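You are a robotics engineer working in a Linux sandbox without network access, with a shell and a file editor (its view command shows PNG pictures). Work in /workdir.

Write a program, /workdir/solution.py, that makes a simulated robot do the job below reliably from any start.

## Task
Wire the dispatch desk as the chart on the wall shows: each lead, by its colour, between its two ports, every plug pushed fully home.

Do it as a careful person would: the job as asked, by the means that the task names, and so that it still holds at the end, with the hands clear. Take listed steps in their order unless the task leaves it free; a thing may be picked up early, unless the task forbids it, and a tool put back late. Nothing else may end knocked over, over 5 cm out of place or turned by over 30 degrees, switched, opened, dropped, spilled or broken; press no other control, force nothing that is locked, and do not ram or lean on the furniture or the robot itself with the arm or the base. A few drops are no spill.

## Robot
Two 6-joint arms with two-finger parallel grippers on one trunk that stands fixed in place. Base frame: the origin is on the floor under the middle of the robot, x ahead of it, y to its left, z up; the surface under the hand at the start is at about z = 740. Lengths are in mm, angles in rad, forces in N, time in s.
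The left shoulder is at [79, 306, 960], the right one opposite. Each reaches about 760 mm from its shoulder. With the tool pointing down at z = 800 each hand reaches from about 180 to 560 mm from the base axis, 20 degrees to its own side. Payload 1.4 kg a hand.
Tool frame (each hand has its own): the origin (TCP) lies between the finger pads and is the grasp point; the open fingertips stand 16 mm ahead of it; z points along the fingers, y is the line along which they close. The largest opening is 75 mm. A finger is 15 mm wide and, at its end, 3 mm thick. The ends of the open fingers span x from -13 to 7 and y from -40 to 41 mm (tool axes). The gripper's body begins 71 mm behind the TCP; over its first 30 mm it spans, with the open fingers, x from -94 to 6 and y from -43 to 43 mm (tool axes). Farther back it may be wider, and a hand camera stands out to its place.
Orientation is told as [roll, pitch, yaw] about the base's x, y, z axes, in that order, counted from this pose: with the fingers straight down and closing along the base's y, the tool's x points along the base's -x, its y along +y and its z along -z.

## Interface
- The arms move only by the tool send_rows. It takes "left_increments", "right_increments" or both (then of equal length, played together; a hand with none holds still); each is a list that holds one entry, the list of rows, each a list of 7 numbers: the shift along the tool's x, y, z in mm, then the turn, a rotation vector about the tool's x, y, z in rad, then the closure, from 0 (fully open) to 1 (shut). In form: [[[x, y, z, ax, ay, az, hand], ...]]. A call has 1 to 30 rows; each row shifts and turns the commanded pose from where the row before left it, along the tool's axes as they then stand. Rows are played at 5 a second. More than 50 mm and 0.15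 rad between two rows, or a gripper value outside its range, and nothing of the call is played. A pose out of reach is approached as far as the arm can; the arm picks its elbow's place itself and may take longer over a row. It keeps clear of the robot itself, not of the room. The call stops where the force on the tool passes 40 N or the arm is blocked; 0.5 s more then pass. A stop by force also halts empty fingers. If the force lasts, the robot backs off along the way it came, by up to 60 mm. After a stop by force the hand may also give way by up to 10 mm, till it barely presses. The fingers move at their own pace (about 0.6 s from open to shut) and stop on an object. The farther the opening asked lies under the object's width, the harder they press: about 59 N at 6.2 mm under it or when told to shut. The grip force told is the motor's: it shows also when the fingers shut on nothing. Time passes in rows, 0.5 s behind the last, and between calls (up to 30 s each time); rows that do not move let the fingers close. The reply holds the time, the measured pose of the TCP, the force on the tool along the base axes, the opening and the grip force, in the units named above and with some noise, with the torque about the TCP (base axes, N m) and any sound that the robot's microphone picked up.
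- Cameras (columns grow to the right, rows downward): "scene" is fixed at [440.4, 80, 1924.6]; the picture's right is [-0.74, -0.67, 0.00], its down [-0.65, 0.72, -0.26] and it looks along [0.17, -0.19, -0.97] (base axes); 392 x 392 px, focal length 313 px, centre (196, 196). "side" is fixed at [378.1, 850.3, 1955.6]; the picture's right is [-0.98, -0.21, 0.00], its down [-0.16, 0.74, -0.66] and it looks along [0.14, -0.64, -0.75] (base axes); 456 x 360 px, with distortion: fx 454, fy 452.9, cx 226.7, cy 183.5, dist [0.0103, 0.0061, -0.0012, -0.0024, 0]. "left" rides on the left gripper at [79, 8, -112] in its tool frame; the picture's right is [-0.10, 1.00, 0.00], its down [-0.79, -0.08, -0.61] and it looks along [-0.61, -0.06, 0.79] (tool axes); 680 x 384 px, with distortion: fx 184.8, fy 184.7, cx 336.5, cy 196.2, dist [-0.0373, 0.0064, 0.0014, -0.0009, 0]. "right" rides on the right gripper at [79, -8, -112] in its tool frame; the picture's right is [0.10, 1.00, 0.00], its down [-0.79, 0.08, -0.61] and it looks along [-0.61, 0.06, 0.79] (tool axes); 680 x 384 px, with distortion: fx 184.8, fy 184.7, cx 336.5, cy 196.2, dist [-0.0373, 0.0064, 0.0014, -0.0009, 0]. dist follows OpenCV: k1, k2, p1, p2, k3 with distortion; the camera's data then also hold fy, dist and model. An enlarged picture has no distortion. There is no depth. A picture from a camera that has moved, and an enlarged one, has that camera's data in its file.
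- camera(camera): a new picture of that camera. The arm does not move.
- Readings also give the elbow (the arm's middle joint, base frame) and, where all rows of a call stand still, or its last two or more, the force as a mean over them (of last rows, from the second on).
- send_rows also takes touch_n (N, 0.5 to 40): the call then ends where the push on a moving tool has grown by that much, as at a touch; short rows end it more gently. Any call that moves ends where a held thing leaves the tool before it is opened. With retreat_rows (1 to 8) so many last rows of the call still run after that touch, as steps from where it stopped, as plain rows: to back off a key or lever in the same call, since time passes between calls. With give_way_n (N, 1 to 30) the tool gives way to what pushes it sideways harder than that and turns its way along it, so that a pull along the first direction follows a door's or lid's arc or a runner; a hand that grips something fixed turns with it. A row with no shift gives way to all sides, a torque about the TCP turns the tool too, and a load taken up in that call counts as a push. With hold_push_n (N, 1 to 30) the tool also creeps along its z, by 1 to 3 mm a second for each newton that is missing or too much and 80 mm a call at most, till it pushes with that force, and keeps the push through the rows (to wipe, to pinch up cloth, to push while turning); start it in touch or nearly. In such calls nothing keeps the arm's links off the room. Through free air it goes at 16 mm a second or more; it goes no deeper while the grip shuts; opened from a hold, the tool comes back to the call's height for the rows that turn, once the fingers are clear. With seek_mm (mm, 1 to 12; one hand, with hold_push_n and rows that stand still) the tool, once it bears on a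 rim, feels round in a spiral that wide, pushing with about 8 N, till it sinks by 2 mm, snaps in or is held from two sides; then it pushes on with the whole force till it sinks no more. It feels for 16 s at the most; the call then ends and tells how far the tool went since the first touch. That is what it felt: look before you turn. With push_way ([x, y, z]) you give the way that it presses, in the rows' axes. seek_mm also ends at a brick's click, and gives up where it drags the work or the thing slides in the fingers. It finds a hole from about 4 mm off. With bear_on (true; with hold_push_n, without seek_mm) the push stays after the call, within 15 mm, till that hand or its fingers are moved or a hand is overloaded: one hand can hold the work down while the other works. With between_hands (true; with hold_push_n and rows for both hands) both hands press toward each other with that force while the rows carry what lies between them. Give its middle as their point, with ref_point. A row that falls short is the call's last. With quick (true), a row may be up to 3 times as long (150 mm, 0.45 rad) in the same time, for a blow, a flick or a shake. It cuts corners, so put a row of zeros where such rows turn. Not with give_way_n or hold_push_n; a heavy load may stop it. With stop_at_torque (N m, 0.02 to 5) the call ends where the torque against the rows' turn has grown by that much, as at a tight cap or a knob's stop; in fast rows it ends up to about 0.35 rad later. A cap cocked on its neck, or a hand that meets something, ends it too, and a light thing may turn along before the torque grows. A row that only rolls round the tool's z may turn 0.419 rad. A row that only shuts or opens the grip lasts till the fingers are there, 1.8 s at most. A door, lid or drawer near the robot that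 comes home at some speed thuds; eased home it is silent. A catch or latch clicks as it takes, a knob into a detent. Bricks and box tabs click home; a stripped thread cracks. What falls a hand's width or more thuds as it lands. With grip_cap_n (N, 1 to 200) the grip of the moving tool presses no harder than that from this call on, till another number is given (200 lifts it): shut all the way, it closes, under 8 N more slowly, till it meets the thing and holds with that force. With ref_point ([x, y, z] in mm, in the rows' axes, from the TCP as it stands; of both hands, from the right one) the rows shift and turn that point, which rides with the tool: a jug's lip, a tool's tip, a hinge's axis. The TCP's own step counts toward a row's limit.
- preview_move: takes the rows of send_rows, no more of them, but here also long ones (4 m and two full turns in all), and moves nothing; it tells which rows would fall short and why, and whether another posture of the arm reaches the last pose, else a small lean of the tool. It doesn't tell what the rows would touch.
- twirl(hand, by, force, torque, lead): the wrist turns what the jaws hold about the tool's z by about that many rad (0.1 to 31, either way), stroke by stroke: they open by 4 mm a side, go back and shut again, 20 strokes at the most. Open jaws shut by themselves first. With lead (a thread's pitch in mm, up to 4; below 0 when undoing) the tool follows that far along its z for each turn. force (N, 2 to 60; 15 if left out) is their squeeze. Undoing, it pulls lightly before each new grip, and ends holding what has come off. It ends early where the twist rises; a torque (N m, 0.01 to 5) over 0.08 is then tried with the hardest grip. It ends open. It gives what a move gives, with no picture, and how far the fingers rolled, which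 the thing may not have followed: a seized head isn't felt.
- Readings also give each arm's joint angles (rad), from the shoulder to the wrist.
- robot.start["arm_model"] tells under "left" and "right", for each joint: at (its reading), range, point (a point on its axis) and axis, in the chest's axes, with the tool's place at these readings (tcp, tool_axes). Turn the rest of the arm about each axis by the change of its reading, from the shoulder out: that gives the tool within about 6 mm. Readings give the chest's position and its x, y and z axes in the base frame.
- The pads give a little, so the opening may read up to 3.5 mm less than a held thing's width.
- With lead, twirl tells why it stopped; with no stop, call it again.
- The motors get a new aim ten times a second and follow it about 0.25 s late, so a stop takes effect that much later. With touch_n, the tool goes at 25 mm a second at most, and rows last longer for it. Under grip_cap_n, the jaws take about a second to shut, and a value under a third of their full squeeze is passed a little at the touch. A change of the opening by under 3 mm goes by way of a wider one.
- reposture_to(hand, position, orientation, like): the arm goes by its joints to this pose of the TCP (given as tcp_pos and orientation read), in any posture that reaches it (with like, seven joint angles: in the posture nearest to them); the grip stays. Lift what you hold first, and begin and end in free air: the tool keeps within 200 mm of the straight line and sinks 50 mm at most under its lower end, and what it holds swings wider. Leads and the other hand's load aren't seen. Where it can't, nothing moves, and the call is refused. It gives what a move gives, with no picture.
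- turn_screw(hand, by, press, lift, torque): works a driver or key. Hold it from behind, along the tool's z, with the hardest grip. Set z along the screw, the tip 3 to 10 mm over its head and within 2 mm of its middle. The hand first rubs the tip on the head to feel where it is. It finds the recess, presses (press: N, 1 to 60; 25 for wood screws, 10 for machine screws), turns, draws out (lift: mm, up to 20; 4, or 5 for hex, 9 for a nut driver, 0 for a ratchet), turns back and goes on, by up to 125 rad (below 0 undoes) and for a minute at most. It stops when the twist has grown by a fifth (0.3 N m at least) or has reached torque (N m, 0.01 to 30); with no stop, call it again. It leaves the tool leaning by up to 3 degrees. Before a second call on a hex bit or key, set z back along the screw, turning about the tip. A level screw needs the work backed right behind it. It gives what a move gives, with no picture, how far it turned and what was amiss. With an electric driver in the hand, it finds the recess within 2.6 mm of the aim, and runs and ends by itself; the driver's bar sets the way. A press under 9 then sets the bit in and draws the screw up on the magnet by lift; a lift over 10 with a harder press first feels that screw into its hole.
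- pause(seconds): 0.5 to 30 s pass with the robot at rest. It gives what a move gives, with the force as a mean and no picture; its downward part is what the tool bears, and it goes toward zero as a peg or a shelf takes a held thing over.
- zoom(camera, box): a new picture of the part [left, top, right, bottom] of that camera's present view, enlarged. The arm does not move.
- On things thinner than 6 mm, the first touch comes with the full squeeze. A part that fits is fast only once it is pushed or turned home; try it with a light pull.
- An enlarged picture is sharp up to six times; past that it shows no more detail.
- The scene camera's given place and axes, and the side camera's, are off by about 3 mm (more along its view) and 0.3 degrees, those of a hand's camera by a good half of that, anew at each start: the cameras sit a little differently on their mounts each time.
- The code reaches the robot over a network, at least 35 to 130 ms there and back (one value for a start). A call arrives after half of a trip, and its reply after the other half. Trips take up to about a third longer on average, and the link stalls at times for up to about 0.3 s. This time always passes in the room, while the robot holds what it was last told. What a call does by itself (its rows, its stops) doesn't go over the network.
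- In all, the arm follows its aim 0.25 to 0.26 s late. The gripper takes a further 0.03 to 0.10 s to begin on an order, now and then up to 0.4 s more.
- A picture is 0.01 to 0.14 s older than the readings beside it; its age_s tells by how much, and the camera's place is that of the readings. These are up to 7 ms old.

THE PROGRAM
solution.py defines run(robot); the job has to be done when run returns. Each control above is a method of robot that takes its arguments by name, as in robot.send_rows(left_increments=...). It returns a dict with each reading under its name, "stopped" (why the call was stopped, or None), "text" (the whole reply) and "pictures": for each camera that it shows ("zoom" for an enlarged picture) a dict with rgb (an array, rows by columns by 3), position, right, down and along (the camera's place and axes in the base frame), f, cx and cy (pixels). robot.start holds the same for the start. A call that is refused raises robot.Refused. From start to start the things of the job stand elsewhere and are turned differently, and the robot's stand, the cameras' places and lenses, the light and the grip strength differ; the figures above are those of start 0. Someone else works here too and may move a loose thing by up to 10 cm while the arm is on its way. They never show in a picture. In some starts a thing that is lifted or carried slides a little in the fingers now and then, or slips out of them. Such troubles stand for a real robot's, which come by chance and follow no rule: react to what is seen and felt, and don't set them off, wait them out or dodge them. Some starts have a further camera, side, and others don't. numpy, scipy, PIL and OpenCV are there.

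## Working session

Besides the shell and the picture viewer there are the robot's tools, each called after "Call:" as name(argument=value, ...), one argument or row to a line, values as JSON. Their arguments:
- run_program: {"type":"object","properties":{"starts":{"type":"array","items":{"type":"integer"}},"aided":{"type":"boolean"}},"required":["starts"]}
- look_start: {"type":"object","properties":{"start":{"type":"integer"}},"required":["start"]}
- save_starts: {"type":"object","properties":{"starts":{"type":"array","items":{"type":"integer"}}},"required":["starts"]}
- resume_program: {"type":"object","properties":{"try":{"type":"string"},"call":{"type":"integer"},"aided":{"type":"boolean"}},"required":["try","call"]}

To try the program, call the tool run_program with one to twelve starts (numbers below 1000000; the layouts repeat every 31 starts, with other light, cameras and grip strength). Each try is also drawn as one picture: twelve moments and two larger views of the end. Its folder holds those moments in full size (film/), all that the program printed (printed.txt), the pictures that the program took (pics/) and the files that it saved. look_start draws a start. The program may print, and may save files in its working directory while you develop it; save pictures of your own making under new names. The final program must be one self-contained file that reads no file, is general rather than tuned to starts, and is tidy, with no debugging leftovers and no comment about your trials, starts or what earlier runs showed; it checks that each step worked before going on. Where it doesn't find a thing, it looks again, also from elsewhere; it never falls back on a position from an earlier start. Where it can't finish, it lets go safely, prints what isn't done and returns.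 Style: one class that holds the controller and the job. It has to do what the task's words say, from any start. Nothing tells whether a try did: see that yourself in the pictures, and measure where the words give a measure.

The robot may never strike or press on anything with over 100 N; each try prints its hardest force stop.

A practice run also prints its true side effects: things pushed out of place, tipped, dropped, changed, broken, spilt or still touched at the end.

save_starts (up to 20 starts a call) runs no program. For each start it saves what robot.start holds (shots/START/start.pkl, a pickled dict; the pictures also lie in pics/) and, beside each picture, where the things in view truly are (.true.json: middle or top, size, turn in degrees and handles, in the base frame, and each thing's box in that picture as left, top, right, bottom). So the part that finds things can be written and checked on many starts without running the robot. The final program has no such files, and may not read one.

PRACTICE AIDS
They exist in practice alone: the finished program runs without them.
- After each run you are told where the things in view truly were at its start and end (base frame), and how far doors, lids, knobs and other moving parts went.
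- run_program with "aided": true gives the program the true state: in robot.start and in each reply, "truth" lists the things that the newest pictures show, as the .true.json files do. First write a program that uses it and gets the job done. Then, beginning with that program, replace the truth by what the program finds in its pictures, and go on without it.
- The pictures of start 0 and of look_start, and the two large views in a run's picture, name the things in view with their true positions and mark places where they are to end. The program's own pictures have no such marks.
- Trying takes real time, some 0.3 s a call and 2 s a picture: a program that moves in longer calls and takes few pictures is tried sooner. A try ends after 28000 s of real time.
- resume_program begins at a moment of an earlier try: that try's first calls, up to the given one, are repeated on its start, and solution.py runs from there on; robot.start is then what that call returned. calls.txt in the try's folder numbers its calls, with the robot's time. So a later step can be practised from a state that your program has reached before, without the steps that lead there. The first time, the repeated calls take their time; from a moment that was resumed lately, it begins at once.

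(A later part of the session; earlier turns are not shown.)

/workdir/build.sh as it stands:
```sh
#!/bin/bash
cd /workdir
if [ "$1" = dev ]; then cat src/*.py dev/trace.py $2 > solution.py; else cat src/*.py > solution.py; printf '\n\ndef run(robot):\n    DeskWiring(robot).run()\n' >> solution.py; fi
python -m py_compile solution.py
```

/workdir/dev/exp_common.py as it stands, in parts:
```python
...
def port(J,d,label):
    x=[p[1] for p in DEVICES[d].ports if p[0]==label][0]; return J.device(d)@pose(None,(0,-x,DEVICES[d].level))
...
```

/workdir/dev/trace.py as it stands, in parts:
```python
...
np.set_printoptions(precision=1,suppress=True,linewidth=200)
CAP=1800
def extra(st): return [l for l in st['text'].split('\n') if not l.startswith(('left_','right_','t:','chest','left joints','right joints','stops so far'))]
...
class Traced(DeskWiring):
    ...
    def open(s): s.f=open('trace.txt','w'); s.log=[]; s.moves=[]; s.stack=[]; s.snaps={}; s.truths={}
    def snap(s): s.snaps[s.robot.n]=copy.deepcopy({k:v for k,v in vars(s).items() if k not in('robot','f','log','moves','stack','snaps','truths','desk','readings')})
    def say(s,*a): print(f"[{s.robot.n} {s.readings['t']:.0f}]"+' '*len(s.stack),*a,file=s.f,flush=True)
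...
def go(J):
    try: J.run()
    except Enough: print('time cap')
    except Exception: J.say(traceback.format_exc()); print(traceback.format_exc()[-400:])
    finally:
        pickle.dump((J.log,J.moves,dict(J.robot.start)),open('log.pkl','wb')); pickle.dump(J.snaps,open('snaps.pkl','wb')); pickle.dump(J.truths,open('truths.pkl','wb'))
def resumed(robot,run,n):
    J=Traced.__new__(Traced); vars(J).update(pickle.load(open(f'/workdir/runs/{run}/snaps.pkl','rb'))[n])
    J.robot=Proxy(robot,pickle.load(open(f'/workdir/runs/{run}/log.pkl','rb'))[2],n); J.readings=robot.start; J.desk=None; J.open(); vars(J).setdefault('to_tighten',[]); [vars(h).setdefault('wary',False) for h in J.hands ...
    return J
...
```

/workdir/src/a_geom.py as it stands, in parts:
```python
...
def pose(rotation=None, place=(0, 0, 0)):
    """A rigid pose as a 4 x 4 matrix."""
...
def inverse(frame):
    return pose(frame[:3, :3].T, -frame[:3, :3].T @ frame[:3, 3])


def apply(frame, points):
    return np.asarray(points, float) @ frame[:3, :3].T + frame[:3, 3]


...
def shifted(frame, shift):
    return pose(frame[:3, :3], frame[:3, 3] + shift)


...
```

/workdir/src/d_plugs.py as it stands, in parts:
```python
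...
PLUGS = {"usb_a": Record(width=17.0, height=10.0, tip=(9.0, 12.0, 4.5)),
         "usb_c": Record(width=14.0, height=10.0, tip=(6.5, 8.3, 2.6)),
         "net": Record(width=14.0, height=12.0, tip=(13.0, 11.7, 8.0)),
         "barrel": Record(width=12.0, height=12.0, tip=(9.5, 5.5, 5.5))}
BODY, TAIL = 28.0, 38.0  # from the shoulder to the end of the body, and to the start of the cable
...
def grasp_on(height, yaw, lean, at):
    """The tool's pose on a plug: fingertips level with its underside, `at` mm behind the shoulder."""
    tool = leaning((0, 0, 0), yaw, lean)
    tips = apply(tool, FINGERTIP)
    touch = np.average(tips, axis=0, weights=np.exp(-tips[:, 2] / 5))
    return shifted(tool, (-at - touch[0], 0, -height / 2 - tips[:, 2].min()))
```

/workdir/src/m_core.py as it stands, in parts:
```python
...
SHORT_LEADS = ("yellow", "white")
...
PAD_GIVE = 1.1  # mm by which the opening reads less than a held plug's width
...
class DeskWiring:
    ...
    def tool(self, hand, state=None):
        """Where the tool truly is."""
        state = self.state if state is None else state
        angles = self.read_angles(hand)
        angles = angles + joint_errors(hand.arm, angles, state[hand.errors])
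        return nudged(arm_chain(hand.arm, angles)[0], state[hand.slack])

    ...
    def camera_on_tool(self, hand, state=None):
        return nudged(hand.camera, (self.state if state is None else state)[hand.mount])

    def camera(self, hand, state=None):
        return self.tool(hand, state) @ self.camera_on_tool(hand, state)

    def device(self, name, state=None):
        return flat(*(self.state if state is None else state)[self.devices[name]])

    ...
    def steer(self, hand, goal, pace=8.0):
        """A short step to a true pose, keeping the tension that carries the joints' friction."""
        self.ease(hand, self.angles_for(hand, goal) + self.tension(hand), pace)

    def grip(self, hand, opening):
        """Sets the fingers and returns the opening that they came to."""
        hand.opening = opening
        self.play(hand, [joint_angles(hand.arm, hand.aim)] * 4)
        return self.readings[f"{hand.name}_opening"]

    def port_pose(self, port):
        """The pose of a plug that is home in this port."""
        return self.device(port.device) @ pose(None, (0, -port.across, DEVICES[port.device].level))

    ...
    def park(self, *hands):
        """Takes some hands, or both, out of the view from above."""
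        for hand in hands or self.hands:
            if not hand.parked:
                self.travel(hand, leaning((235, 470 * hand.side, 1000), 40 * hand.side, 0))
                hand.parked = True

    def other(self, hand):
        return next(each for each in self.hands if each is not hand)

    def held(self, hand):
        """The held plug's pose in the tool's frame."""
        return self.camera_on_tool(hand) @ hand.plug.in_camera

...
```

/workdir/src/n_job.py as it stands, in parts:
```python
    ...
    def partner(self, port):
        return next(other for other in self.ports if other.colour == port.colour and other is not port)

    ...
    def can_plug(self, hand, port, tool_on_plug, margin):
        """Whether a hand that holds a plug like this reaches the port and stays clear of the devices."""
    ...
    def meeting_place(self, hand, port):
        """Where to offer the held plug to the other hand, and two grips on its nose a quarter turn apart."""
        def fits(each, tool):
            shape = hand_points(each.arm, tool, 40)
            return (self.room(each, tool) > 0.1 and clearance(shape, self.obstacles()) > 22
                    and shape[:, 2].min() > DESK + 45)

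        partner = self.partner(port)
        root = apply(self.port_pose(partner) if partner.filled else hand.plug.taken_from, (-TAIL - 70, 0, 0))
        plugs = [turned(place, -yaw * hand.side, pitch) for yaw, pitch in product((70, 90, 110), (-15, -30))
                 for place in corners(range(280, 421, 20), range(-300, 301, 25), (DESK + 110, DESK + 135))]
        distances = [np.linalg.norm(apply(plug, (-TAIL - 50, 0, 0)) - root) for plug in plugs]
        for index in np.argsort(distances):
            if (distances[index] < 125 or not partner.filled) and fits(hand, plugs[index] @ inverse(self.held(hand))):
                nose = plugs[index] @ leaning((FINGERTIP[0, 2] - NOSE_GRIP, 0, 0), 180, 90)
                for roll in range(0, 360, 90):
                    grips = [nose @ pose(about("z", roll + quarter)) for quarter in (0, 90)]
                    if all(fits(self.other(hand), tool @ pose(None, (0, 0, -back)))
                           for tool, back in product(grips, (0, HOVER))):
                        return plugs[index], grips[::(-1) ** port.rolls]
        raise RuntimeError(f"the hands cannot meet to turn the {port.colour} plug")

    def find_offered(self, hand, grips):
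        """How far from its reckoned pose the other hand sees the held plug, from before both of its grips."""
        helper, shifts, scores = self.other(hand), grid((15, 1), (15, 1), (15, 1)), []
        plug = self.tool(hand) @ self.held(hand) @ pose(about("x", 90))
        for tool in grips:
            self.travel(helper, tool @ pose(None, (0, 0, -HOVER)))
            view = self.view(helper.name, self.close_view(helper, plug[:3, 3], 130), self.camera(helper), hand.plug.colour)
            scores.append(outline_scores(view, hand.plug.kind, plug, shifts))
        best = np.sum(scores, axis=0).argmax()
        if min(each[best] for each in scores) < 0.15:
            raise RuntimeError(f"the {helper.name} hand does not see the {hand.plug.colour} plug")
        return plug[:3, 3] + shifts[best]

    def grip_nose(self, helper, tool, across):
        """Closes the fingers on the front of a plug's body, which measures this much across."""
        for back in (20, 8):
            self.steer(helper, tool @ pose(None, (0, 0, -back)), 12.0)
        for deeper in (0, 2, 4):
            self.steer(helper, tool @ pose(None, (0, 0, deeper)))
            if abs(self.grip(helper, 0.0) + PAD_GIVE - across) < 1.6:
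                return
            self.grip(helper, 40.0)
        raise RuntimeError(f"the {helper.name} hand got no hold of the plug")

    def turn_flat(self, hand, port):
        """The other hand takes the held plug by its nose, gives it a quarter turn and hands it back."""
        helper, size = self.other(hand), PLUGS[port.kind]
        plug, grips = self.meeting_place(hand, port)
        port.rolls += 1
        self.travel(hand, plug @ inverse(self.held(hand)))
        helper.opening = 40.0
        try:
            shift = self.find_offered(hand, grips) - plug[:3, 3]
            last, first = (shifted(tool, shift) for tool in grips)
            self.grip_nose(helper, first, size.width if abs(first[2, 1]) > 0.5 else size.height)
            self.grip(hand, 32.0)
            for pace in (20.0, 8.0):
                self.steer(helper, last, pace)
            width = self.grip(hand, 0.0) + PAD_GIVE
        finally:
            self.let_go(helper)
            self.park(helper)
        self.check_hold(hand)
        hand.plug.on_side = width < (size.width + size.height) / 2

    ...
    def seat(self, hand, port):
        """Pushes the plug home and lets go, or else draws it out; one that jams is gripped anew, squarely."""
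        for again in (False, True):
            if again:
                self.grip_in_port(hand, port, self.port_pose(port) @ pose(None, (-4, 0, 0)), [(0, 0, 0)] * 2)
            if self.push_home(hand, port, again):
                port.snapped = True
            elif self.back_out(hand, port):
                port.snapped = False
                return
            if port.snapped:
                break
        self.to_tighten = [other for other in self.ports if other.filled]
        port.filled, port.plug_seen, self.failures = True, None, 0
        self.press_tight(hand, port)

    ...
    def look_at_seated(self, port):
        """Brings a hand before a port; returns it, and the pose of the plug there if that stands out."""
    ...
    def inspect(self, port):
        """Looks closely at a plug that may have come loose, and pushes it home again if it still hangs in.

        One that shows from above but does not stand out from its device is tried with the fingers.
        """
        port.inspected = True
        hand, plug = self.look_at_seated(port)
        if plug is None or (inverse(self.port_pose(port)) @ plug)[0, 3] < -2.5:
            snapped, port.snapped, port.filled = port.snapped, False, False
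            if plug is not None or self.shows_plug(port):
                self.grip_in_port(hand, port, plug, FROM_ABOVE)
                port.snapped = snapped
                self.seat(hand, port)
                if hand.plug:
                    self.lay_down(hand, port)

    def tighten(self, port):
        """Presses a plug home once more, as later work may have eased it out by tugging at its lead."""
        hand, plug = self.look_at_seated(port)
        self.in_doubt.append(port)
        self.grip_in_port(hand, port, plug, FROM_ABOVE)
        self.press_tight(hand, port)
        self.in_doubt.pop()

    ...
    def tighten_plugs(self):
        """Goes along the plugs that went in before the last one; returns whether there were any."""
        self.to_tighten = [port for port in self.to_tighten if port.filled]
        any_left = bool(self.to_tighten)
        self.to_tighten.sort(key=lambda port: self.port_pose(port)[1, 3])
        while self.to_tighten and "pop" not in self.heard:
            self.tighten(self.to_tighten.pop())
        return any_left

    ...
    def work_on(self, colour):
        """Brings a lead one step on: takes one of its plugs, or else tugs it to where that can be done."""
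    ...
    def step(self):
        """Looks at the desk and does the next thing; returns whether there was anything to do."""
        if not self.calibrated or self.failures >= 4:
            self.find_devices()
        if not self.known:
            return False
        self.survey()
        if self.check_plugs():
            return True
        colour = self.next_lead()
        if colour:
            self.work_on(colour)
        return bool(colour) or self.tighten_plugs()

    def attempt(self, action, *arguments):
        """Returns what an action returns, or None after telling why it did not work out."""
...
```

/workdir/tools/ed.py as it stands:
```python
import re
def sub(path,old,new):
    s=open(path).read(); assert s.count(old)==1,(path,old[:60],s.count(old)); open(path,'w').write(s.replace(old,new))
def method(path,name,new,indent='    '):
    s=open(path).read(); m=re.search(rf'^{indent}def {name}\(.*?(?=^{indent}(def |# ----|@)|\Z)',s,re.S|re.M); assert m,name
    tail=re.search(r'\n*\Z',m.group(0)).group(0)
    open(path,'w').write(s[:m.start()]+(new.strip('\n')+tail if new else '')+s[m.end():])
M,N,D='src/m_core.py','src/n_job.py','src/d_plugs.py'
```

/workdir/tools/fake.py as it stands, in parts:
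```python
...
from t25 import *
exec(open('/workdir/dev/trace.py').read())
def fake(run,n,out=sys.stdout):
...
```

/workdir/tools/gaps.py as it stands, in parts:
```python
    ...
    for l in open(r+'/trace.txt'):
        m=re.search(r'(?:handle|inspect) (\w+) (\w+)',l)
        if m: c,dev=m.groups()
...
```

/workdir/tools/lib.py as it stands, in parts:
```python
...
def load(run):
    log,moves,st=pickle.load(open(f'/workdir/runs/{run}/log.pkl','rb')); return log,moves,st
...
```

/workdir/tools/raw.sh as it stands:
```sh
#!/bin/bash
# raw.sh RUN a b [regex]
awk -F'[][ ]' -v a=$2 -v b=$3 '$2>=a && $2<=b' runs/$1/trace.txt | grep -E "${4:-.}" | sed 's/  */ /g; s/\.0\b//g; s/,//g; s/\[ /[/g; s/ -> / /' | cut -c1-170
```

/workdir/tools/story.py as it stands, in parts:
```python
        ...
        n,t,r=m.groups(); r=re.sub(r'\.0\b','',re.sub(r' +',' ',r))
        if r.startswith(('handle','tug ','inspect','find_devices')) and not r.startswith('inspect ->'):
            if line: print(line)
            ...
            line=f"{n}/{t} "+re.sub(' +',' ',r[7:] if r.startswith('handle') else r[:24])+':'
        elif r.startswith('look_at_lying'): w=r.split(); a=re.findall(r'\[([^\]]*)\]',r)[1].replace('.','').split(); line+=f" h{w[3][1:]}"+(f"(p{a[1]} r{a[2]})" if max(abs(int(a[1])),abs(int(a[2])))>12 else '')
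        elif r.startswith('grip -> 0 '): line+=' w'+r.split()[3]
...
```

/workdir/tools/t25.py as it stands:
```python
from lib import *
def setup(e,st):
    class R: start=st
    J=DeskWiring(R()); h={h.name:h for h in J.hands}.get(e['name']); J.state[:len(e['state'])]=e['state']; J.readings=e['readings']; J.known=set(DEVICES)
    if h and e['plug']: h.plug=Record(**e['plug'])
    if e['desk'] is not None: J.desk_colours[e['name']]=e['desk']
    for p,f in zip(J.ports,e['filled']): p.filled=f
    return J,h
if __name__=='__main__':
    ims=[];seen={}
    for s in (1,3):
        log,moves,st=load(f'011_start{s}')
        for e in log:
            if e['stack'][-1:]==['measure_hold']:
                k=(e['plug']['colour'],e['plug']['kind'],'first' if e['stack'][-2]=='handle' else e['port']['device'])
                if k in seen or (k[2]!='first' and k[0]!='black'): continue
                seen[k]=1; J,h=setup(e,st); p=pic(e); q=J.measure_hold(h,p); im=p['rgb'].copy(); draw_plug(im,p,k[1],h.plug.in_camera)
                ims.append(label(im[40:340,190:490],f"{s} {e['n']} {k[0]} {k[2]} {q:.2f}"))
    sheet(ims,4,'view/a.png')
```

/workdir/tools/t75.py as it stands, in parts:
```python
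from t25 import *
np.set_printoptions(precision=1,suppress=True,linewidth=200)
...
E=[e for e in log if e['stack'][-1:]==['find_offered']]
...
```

```bash
cd /workdir && cat > /tmp/e3.py <<'EOF'
exec(open('tools/ed.py').read())
method(N,'grip_nose','''
    def grip_nose(self, helper, tool, across):
        """Closes the fingers on a plug from the front, ever farther on till they feel its body's width."""
        for ahead in (-20, -8):
            self.steer(helper, tool @ pose(None, (0, 0, ahead)), 12.0)
        for ahead in range(0, 13, 3):
            self.steer(helper, tool @ pose(None, (0, 0, ahead)))
            excess = self.grip(helper, 0.0) + PAD_GIVE - across
            if excess > 2:
                break
            if excess > -1.4:
                return
            self.grip(helper, 40.0)
        raise RuntimeError(f"the {helper.name} hand got no hold of the plug")
''')
sub(N,'''            shift = self.find_offered(hand, grips) - plug[:3, 3]
            last, first = (shifted(tool, shift) for tool in grips)
            self.grip_nose(helper, first, size.width if abs(first[2, 1]) > 0.5 else size.height)
            self.grip(hand, 32.0)
            for pace in (20.0, 8.0):
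                self.steer(helper, last, pace)
''','''            shift = self.find_offered(hand, (last, first)) - plug[:3, 3]
            self.grip_nose(helper, shifted(first, shift), size.width if abs(first[2, 1]) > 0.5 else size.height)
            rolled = self.tool(helper) @ inverse(first) @ last
            self.grip(hand, 32.0)
            for pace in (20.0, 8.0, 8.0):
                self.steer(helper, rolled, pace)
''')
sub(N,"plug, grips = self.meeting_place(hand, port)","plug, (first, last) = self.meeting_place(hand, port)")
sub(N,"best = np.sum(scores, axis=0).argmax()","best = np.argmax(sum(scores) - np.linalg.norm(shifts, axis=1) / 50)")
EOF
python /tmp/e3.py; cat > dev/x.py <<'EOF'
def run(robot):
    J=resumed(robot,'023_start9035',238)
    def job():
        J.attempt(J.step); J.park(); J.robot.camera(camera='scene')
    J.run=job; go(J)
EOF
./build.sh dev dev/x.py
```

```text
(no output)
```

Call:
resume_program(
  try="023_start9035",
  call=238,
  aided=true,
)

```text
start 9035: the program crashed; ended at 480 s after 88 calls; force stops 0; side effects: none; picture: runs/027_start9035/film.png
truly, at the start (base frame, mm): white lead middle [263.0, -178.0, 743.0]; white plug middle [261.0, -32.0, 745.0], turned 1.0 degrees; white plug middle [265.0, -322.0, 745.0], turned -179.0 degrees; red lead middle [294.0, -160.0, 743.0]; red plug middle [295.0, 16.0, 746.0], turned 0.0 degrees; red plug middle [295.0, -336.0, 746.0], turned -180.0 degrees; yellow lead middle [326.0, -160.0, 743.0]; yellow plug middle [326.0, -13.0, 746.0], turned 1.0 degrees; yellow plug middle [326.0, -307.0, 746.0], turned 180.0 degrees; black lead middle [345.0, -146.0, 745.0]; black plug middle [332.0, 25.0, 746.0], turned 24.0 degrees; black plug middle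 [244.0, -277.0, 746.0], turned 118.0 degrees; green lead middle [356.0, -154.0, 742.0]; green plug middle [363.0, 94.0, 745.0], turned -5.0 degrees; green plug middle [360.0, -404.0, 745.0], turned 177.0 degrees; brown order box left inner wall middle [345.0, -480.0, 741.0], turned to -0.0 degrees (shut 90.0, open 0.0)
truly, at the end (base frame, mm): white lead middle [263.0, -178.0, 743.0]; white plug middle [261.0, -32.0, 745.0], turned 1.0 degrees; white plug middle [265.0, -322.0, 745.0], turned -179.0 degrees; red lead middle [290.0, -162.0, 743.0]; red plug middle [287.0, 13.0, 746.0], turned -4.0 degrees; red plug middle [294.0, -337.0, 746.0], turned 180.0 degrees; yellow lead middle [382.0, -61.0, 773.0]; yellow plug middle [457.0, -20.0, 780.0], turned 90.0 degrees; yellow plug middle [457.0, -86.0, 780.0], turned -90.0 degrees; black lead middle [362.0, -49.0, 761.0]; black plug middle [456.0, 25.0, 780.0], turned -89.0 degrees; black plug middle [456.0, -128.0, 780.0], turned -90.0 degrees; green lead middle [357.0, -154.0, 742.0]; green plug middle [363.0, 94.0, 745.0], turned -5.0 degrees; green plug middle [360.0, -404.0, 745.0], turned 178.0 degrees; brown order box left front ear middle [276.0, -543.0, 741.0], turned to -0.0 degrees (shut 90.0, open 0.0)
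truly, parts that move: brown order box left inner wall turns from 90 (shut) to 0 (open) degrees: -0 at the start, -0 to -0 on the way, -0 at the end; brown order box left front ear turns from 90 (shut) to 0 (open) degrees: -0 at the start, -0 to -0 on the way, -0 at the end
Traceback (most recent call last):
  File "solution.py", line 2251, in run
    J.run=job; go(J)
               ~~^^^
  File "solution.py", line 2234, in go
    pickle.dump((J.log,J.moves,dict(J.robot.start)),open('log.pkl','wb')); pickle.dump(J.snaps,open('snaps.pkl','wb')); pickle.dump(J.truths,open('truths.pkl','wb'))
                                                                           ~~~~~~~~~~~^^^^^^^^^^^^^^^^^^^^^^^^^^^^^^^^
AttributeError: Can't get local object 'run.<locals>.job'
```

```bash
cd /workdir && tools/raw.sh 027_start9035 250 345 | cut -c1-160; python tools/t75.py 027_start9035
```

```text
[251 389] descend 1 
[252 390] grip 0 11.3 z 1.3 [-0.7 -0.6 2] 
[253 392] turn_flat right
[253 392] meeting_place [360. -25. 850.] [90. -30. 0.] [array([-0.  0.5 -0.9]) array([-1. 0. 0.])] 
[266 408] find_offered [-1.8 1.2 -0.6] TRUE [366 -19 850] yaw -179 tilt 120 
[270 414] grip 0 10.9 z 109.3 [-1 1.2 0.1] 
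[271 416] grip 32 32.4 z 99.6 [-1.2 -0.4 0.4] 
[275 422] grip 0 13.7 z 99.8 [-0.2 0.2 1.6] 
[276 424] grip 22.9 23 z 116.3 [-0.6 0.2 0] 
[278 431] turn_flat False 
[279 431] measure_hold 1.33 [26. 0. -5.8 -0. -0.3 -0. ] 
[299 446] track ['power' 'computer'] cpu 1.1
[299 446] look_at_port True [-47.3 -31.3 22.2] [465.4 19.4 -0.2] TRUE [397 -51 802] yaw -180 tilt 90 cpu 1.1
[299 446] measure_hold 1.59 [26. -0. -5.8 -0. -0.3 -0. ] 
[305 454] track ['power'] 
[305 454] look_at_port True [-7.9 1.4 3.3] [465.4 19.1 -0.3] TRUE [436 -19 783] yaw -179 tilt 90 
[305 454] measure_hold 1.77 [25.9 -0. -5.8 -0. -0.3 -0. ] 
[308 458] track ['power'] 
[308 458] look_at_port True [-3.8 -0.2 1.3] [465.3 19.1 -0.2] TRUE [440 -21 781] yaw -179 tilt 90 
[308 458] aim [0. 0. 0.4] [-3.8 -0.2 1.3] [-0.7 -1.8 -0.2] TRUE [440 -21 781] yaw -179 tilt 90 cpu 2.5
[312 463] feed [3.7 -0. -0.1] [-2.4 -1.2 2.2] TRUE [447 -20 780] yaw -179 tilt 90 
[313 464] press F 5 [8.7 -1. 1. ] [0.2 -1.3 -0.7] [-0.6 2.8 -0.8] TRUE [451 -20 779] yaw -180 tilt 91 
[314 464] press F 8 [10.1 -1.9 -0.2] [0.1 -0.7 -0.3] [-8.8 -0.3 3] TRUE [452 -20 780] yaw -179 tilt 91 
[315 465] press F 11 [11.6 -2.5 -0.8] [0.1 -0.7 -0.1] [-10.7 -0.1 6.1] TRUE [453 -20 780] yaw -179 tilt 91 
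[316 466] ! ['heard: snap']
[316 466] press F 13 [15.4 -2.9 -1.1] [0.5 -1.1 -0.4] [-10.7 -0.3 6.9] TRUE [457 -20 779] yaw -179 tilt 91 
[317 467] press F 0 [12.6 0.4 -0.5] [0.5 -0.1 0.2] [1.9 1.2 -0.1] TRUE [457 -20 780] yaw -179 tilt 91 
[317 467] push_home True 
[318 468] press F 9 [15.5 -2.2 -0.7] [0.5 -0.4 -0.3] [-12.4 -3 5] TRUE [457 -20 780] yaw -179 tilt 91 
[319 469] press F 15 [16. -3.3 -1.7] [0.4 -0.3 -0.4] [-15.7 -0.6 9.5] TRUE [457 -20 780] yaw -179 tilt 91 
[320 469] press F 15 [16.1 -3.2 -1.8] [0.4 -0.3 -0.4] [-16.3 -1.8 10.4] TRUE [458 -20 780] yaw -179 tilt 91 
[321 470] press F 15 [16.1 -3.2 -1.8] [0.4 -0.3 -0.4] [-16.1 -1.4 10.3] TRUE [458 -20 780] yaw -179 tilt 91 
[322 471] press F 0 [13.8 -0.8 -0.6] [0.5 -0.1 0.2] [-1.7 -0.4 0.5] TRUE [457 -20 780] yaw -179 tilt 91 
[323 473] grip 25.3 25.4 z 27.9 [-0.2 0.2 -0.3] Traceback (most recent call last):
  File "/workdir/tools/t75.py", line 3, in <module>
    run=sys.argv[1]; log,moves,st=load(run); T=pickle.load(open(f'runs/{run}/truths.pkl','rb'))
                                                           ~~~~^^^^^^^^^^^^^^^^^^^^^^^^^^^^^^^
FileNotFoundError: [Errno 2] No such file or directory: 'runs/027_start9035/truths.pkl'
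```

```bash
cd /workdir && cat > /tmp/e4.py <<'EOF'
exec(open('tools/ed.py').read())
sub(N,'''        self.to_tighten = [other for other in self.ports if other.filled]
''','')
sub(N,'''        if colour:
            self.work_on(colour)
''','''        if colour:
            self.to_tighten = list(self.ports)
            self.work_on(colour)
''')
sub(N,'''        hand, plug = self.look_at_seated(port)
        self.in_doubt.append(port)
''','''        self.in_doubt.append(port)
        hand, plug = self.look_at_seated(port)
''')
sub(N,"Goes along the plugs that went in before the last one; returns whether there were any.","Goes along the plugs once the work on the leads is over; returns whether any were left.")
sub('dev/trace.py',"'desk','readings')}","'desk','readings','run')}")
EOF
python /tmp/e4.py
cat > tools/t76.py <<'EOF'
from t25 import *
for run in sys.argv[1:]:
    run=run.split('/')[-1]; log,moves,st=load(run); J,_=setup(log[-1],st); out=[]
    for p in J.ports:
        if p.kind=='barrel': continue
        on=grasp_on(PLUGS[p.kind].width,0,40,19)
        for q in J.ports: q.filled=q is not p
        for h in J.hands:
            if J.can_plug(h,p,on,7):
                h.plug=Record(in_camera=inverse(on@J.camera_on_tool(h))); t=time.time()
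                try:
                    P,g=J.meeting_place(h,p); a=apply(J.port_pose(J.partner(p)),(-TAIL,0,0))
                    out.append(f"{p.colour[0]}{p.device[:2]}{h.name[0].upper()}:{np.linalg.norm(apply(P,(-TAIL,0,0))-a):.0f}/{time.time()-t:.0f}s")
                except RuntimeError: out.append(f"{p.colour[0]}{p.device[:2]}{h.name[0].upper()}:NO")
    print(run[9:],*out)
EOF
python tools/t76.py runs/023_start*
```

```text
10029 gprL:108/0s gcoR:105/0s ypoL:112/0s ypoR:112/0s ycoL:110/0s ycoR:117/0s wcoR:118/0s wscR:103/0s
1024 gprL:96/0s gcoL:137/0s gcoR:NO ypoL:99/0s ycoL:108/0s ycoR:117/0s wcoL:119/0s wcoR:93/0s wscR:105/0s
11013 gprL:100/0s gcoR:109/0s ypoL:94/0s ypoR:105/0s ycoL:83/0s ycoR:114/0s wcoR:101/0s wscR:99/0s
12037 gprL:103/0s gcoL:94/0s gcoR:109/0s ypoL:97/0s ypoR:105/0s ycoL:85/0s ycoR:109/0s wcoR:95/0s wscR:98/0s
2017 gprL:111/0s gcoL:111/0s gcoR:96/0s ypoL:104/0s ypoR:106/0s ycoL:92/0s ycoR:108/0s wcoR:88/0s wscR:92/0s
3010 gprL:107/0s gcoR:113/0s ypoL:101/0s ypoR:124/0s ycoR:112/0s wcoR:134/0s wscR:113/0s
4003 gprL:110/0s gcoR:113/0s ypoL:114/0s ypoR:116/0s ycoL:112/0s ycoR:111/0s wcoR:104/0s wscR:107/0s
5027 gprL:109/0s gcoL:116/0s gcoR:110/0s ypoL:102/0s ypoR:106/0s ycoL:90/0s ycoR:108/0s wcoR:92/0s wscR:91/0s
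6020 gprL:111/0s gprR:95/0s gcoR:109/0s ypoL:117/0s ypoR:120/0s ycoL:82/0s ycoR:115/0s wcoR:108/0s wscR:110/0s
7013 gprL:112/0s gcoL:121/0s gcoR:113/0s ypoL:115/0s ypoR:118/0s ycoL:81/0s ycoR:112/0s wcoL:113/0s wcoR:108/0s wscR:108/0s
8011 gprL:116/0s gcoL:127/0s gcoR:142/0s ypoL:118/0s ycoL:115/0s ycoR:118/0s wcoL:110/0s wcoR:105/0s wscR:94/0s
9035 gprL:101/0s gcoR:120/0s ypoL:95/0s ypoR:98/0s ycoL:86/0s ycoR:103/0s wcoR:93/0s wscR:100/0s
```

```bash
cd /workdir && cat > /tmp/e5.py <<'EOF'
exec(open('tools/ed.py').read())
sub(N,'''        for index in np.argsort(distances):
            if (distances[index] < 125 or not partner.filled) and fits(hand, plugs[index] @ inverse(self.held(hand))):
''','''        slack = 125 if partner.filled and port.colour in SHORT_LEADS else 280
        for index in np.argsort(distances):
            if distances[index] < slack and fits(hand, plugs[index] @ inverse(self.held(hand))):
''')
sub('dev/trace.py',"CAP=1800","CAP=2200")
sub('tools/story.py',"r.startswith(('handle','tug ','inspect','find_devices'))","r.startswith(('handle','tug ','inspect'))")
sub('tools/story.py',"        elif r.startswith('look_at_lying')","""        elif r.startswith('tighten'): line+=' T'*('T' not in line[-12:])+r[8]
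        elif r.startswith('look_at_seated'): w=r.split(); line+='?' if w[3]=='None' else re.findall(r'[-\\d.]+',r[18:])[0]
        elif r.startswith('turn_flat'): line+=' FLAT'+r[12:14]
        elif r.startswith('look_at_lying')""")
sub('tools/gaps.py',"(?:handle|inspect)","(?:handle|inspect|tighten)")
EOF
python /tmp/e5.py; python tools/t76.py runs/023_start1024; ./build.sh dev; python tools/story.py 026_start9035 | tail -1
```

```text
1024 gprL:96/0s gcoL:137/0s gcoR:164/0s ypoL:99/0s ycoL:108/0s ycoR:117/0s wcoL:119/0s wcoR:93/0s wscR:105/0s
787/1028 white computer R 40 0 19 0 10 0 245 -110 106: h.84 d1 w15.6 m1.2. m1.2. m1.8. m1.8. OK Tg.-0.5 w12.9 Tr.0.5 w10.1r.0.5 w10.5 Tb.2. w10.5y.0. w13.3 Ty.-0.5 w13.3 Tb.? w10.1g.-0.5 w15.6 Tw.0. w12.9
```

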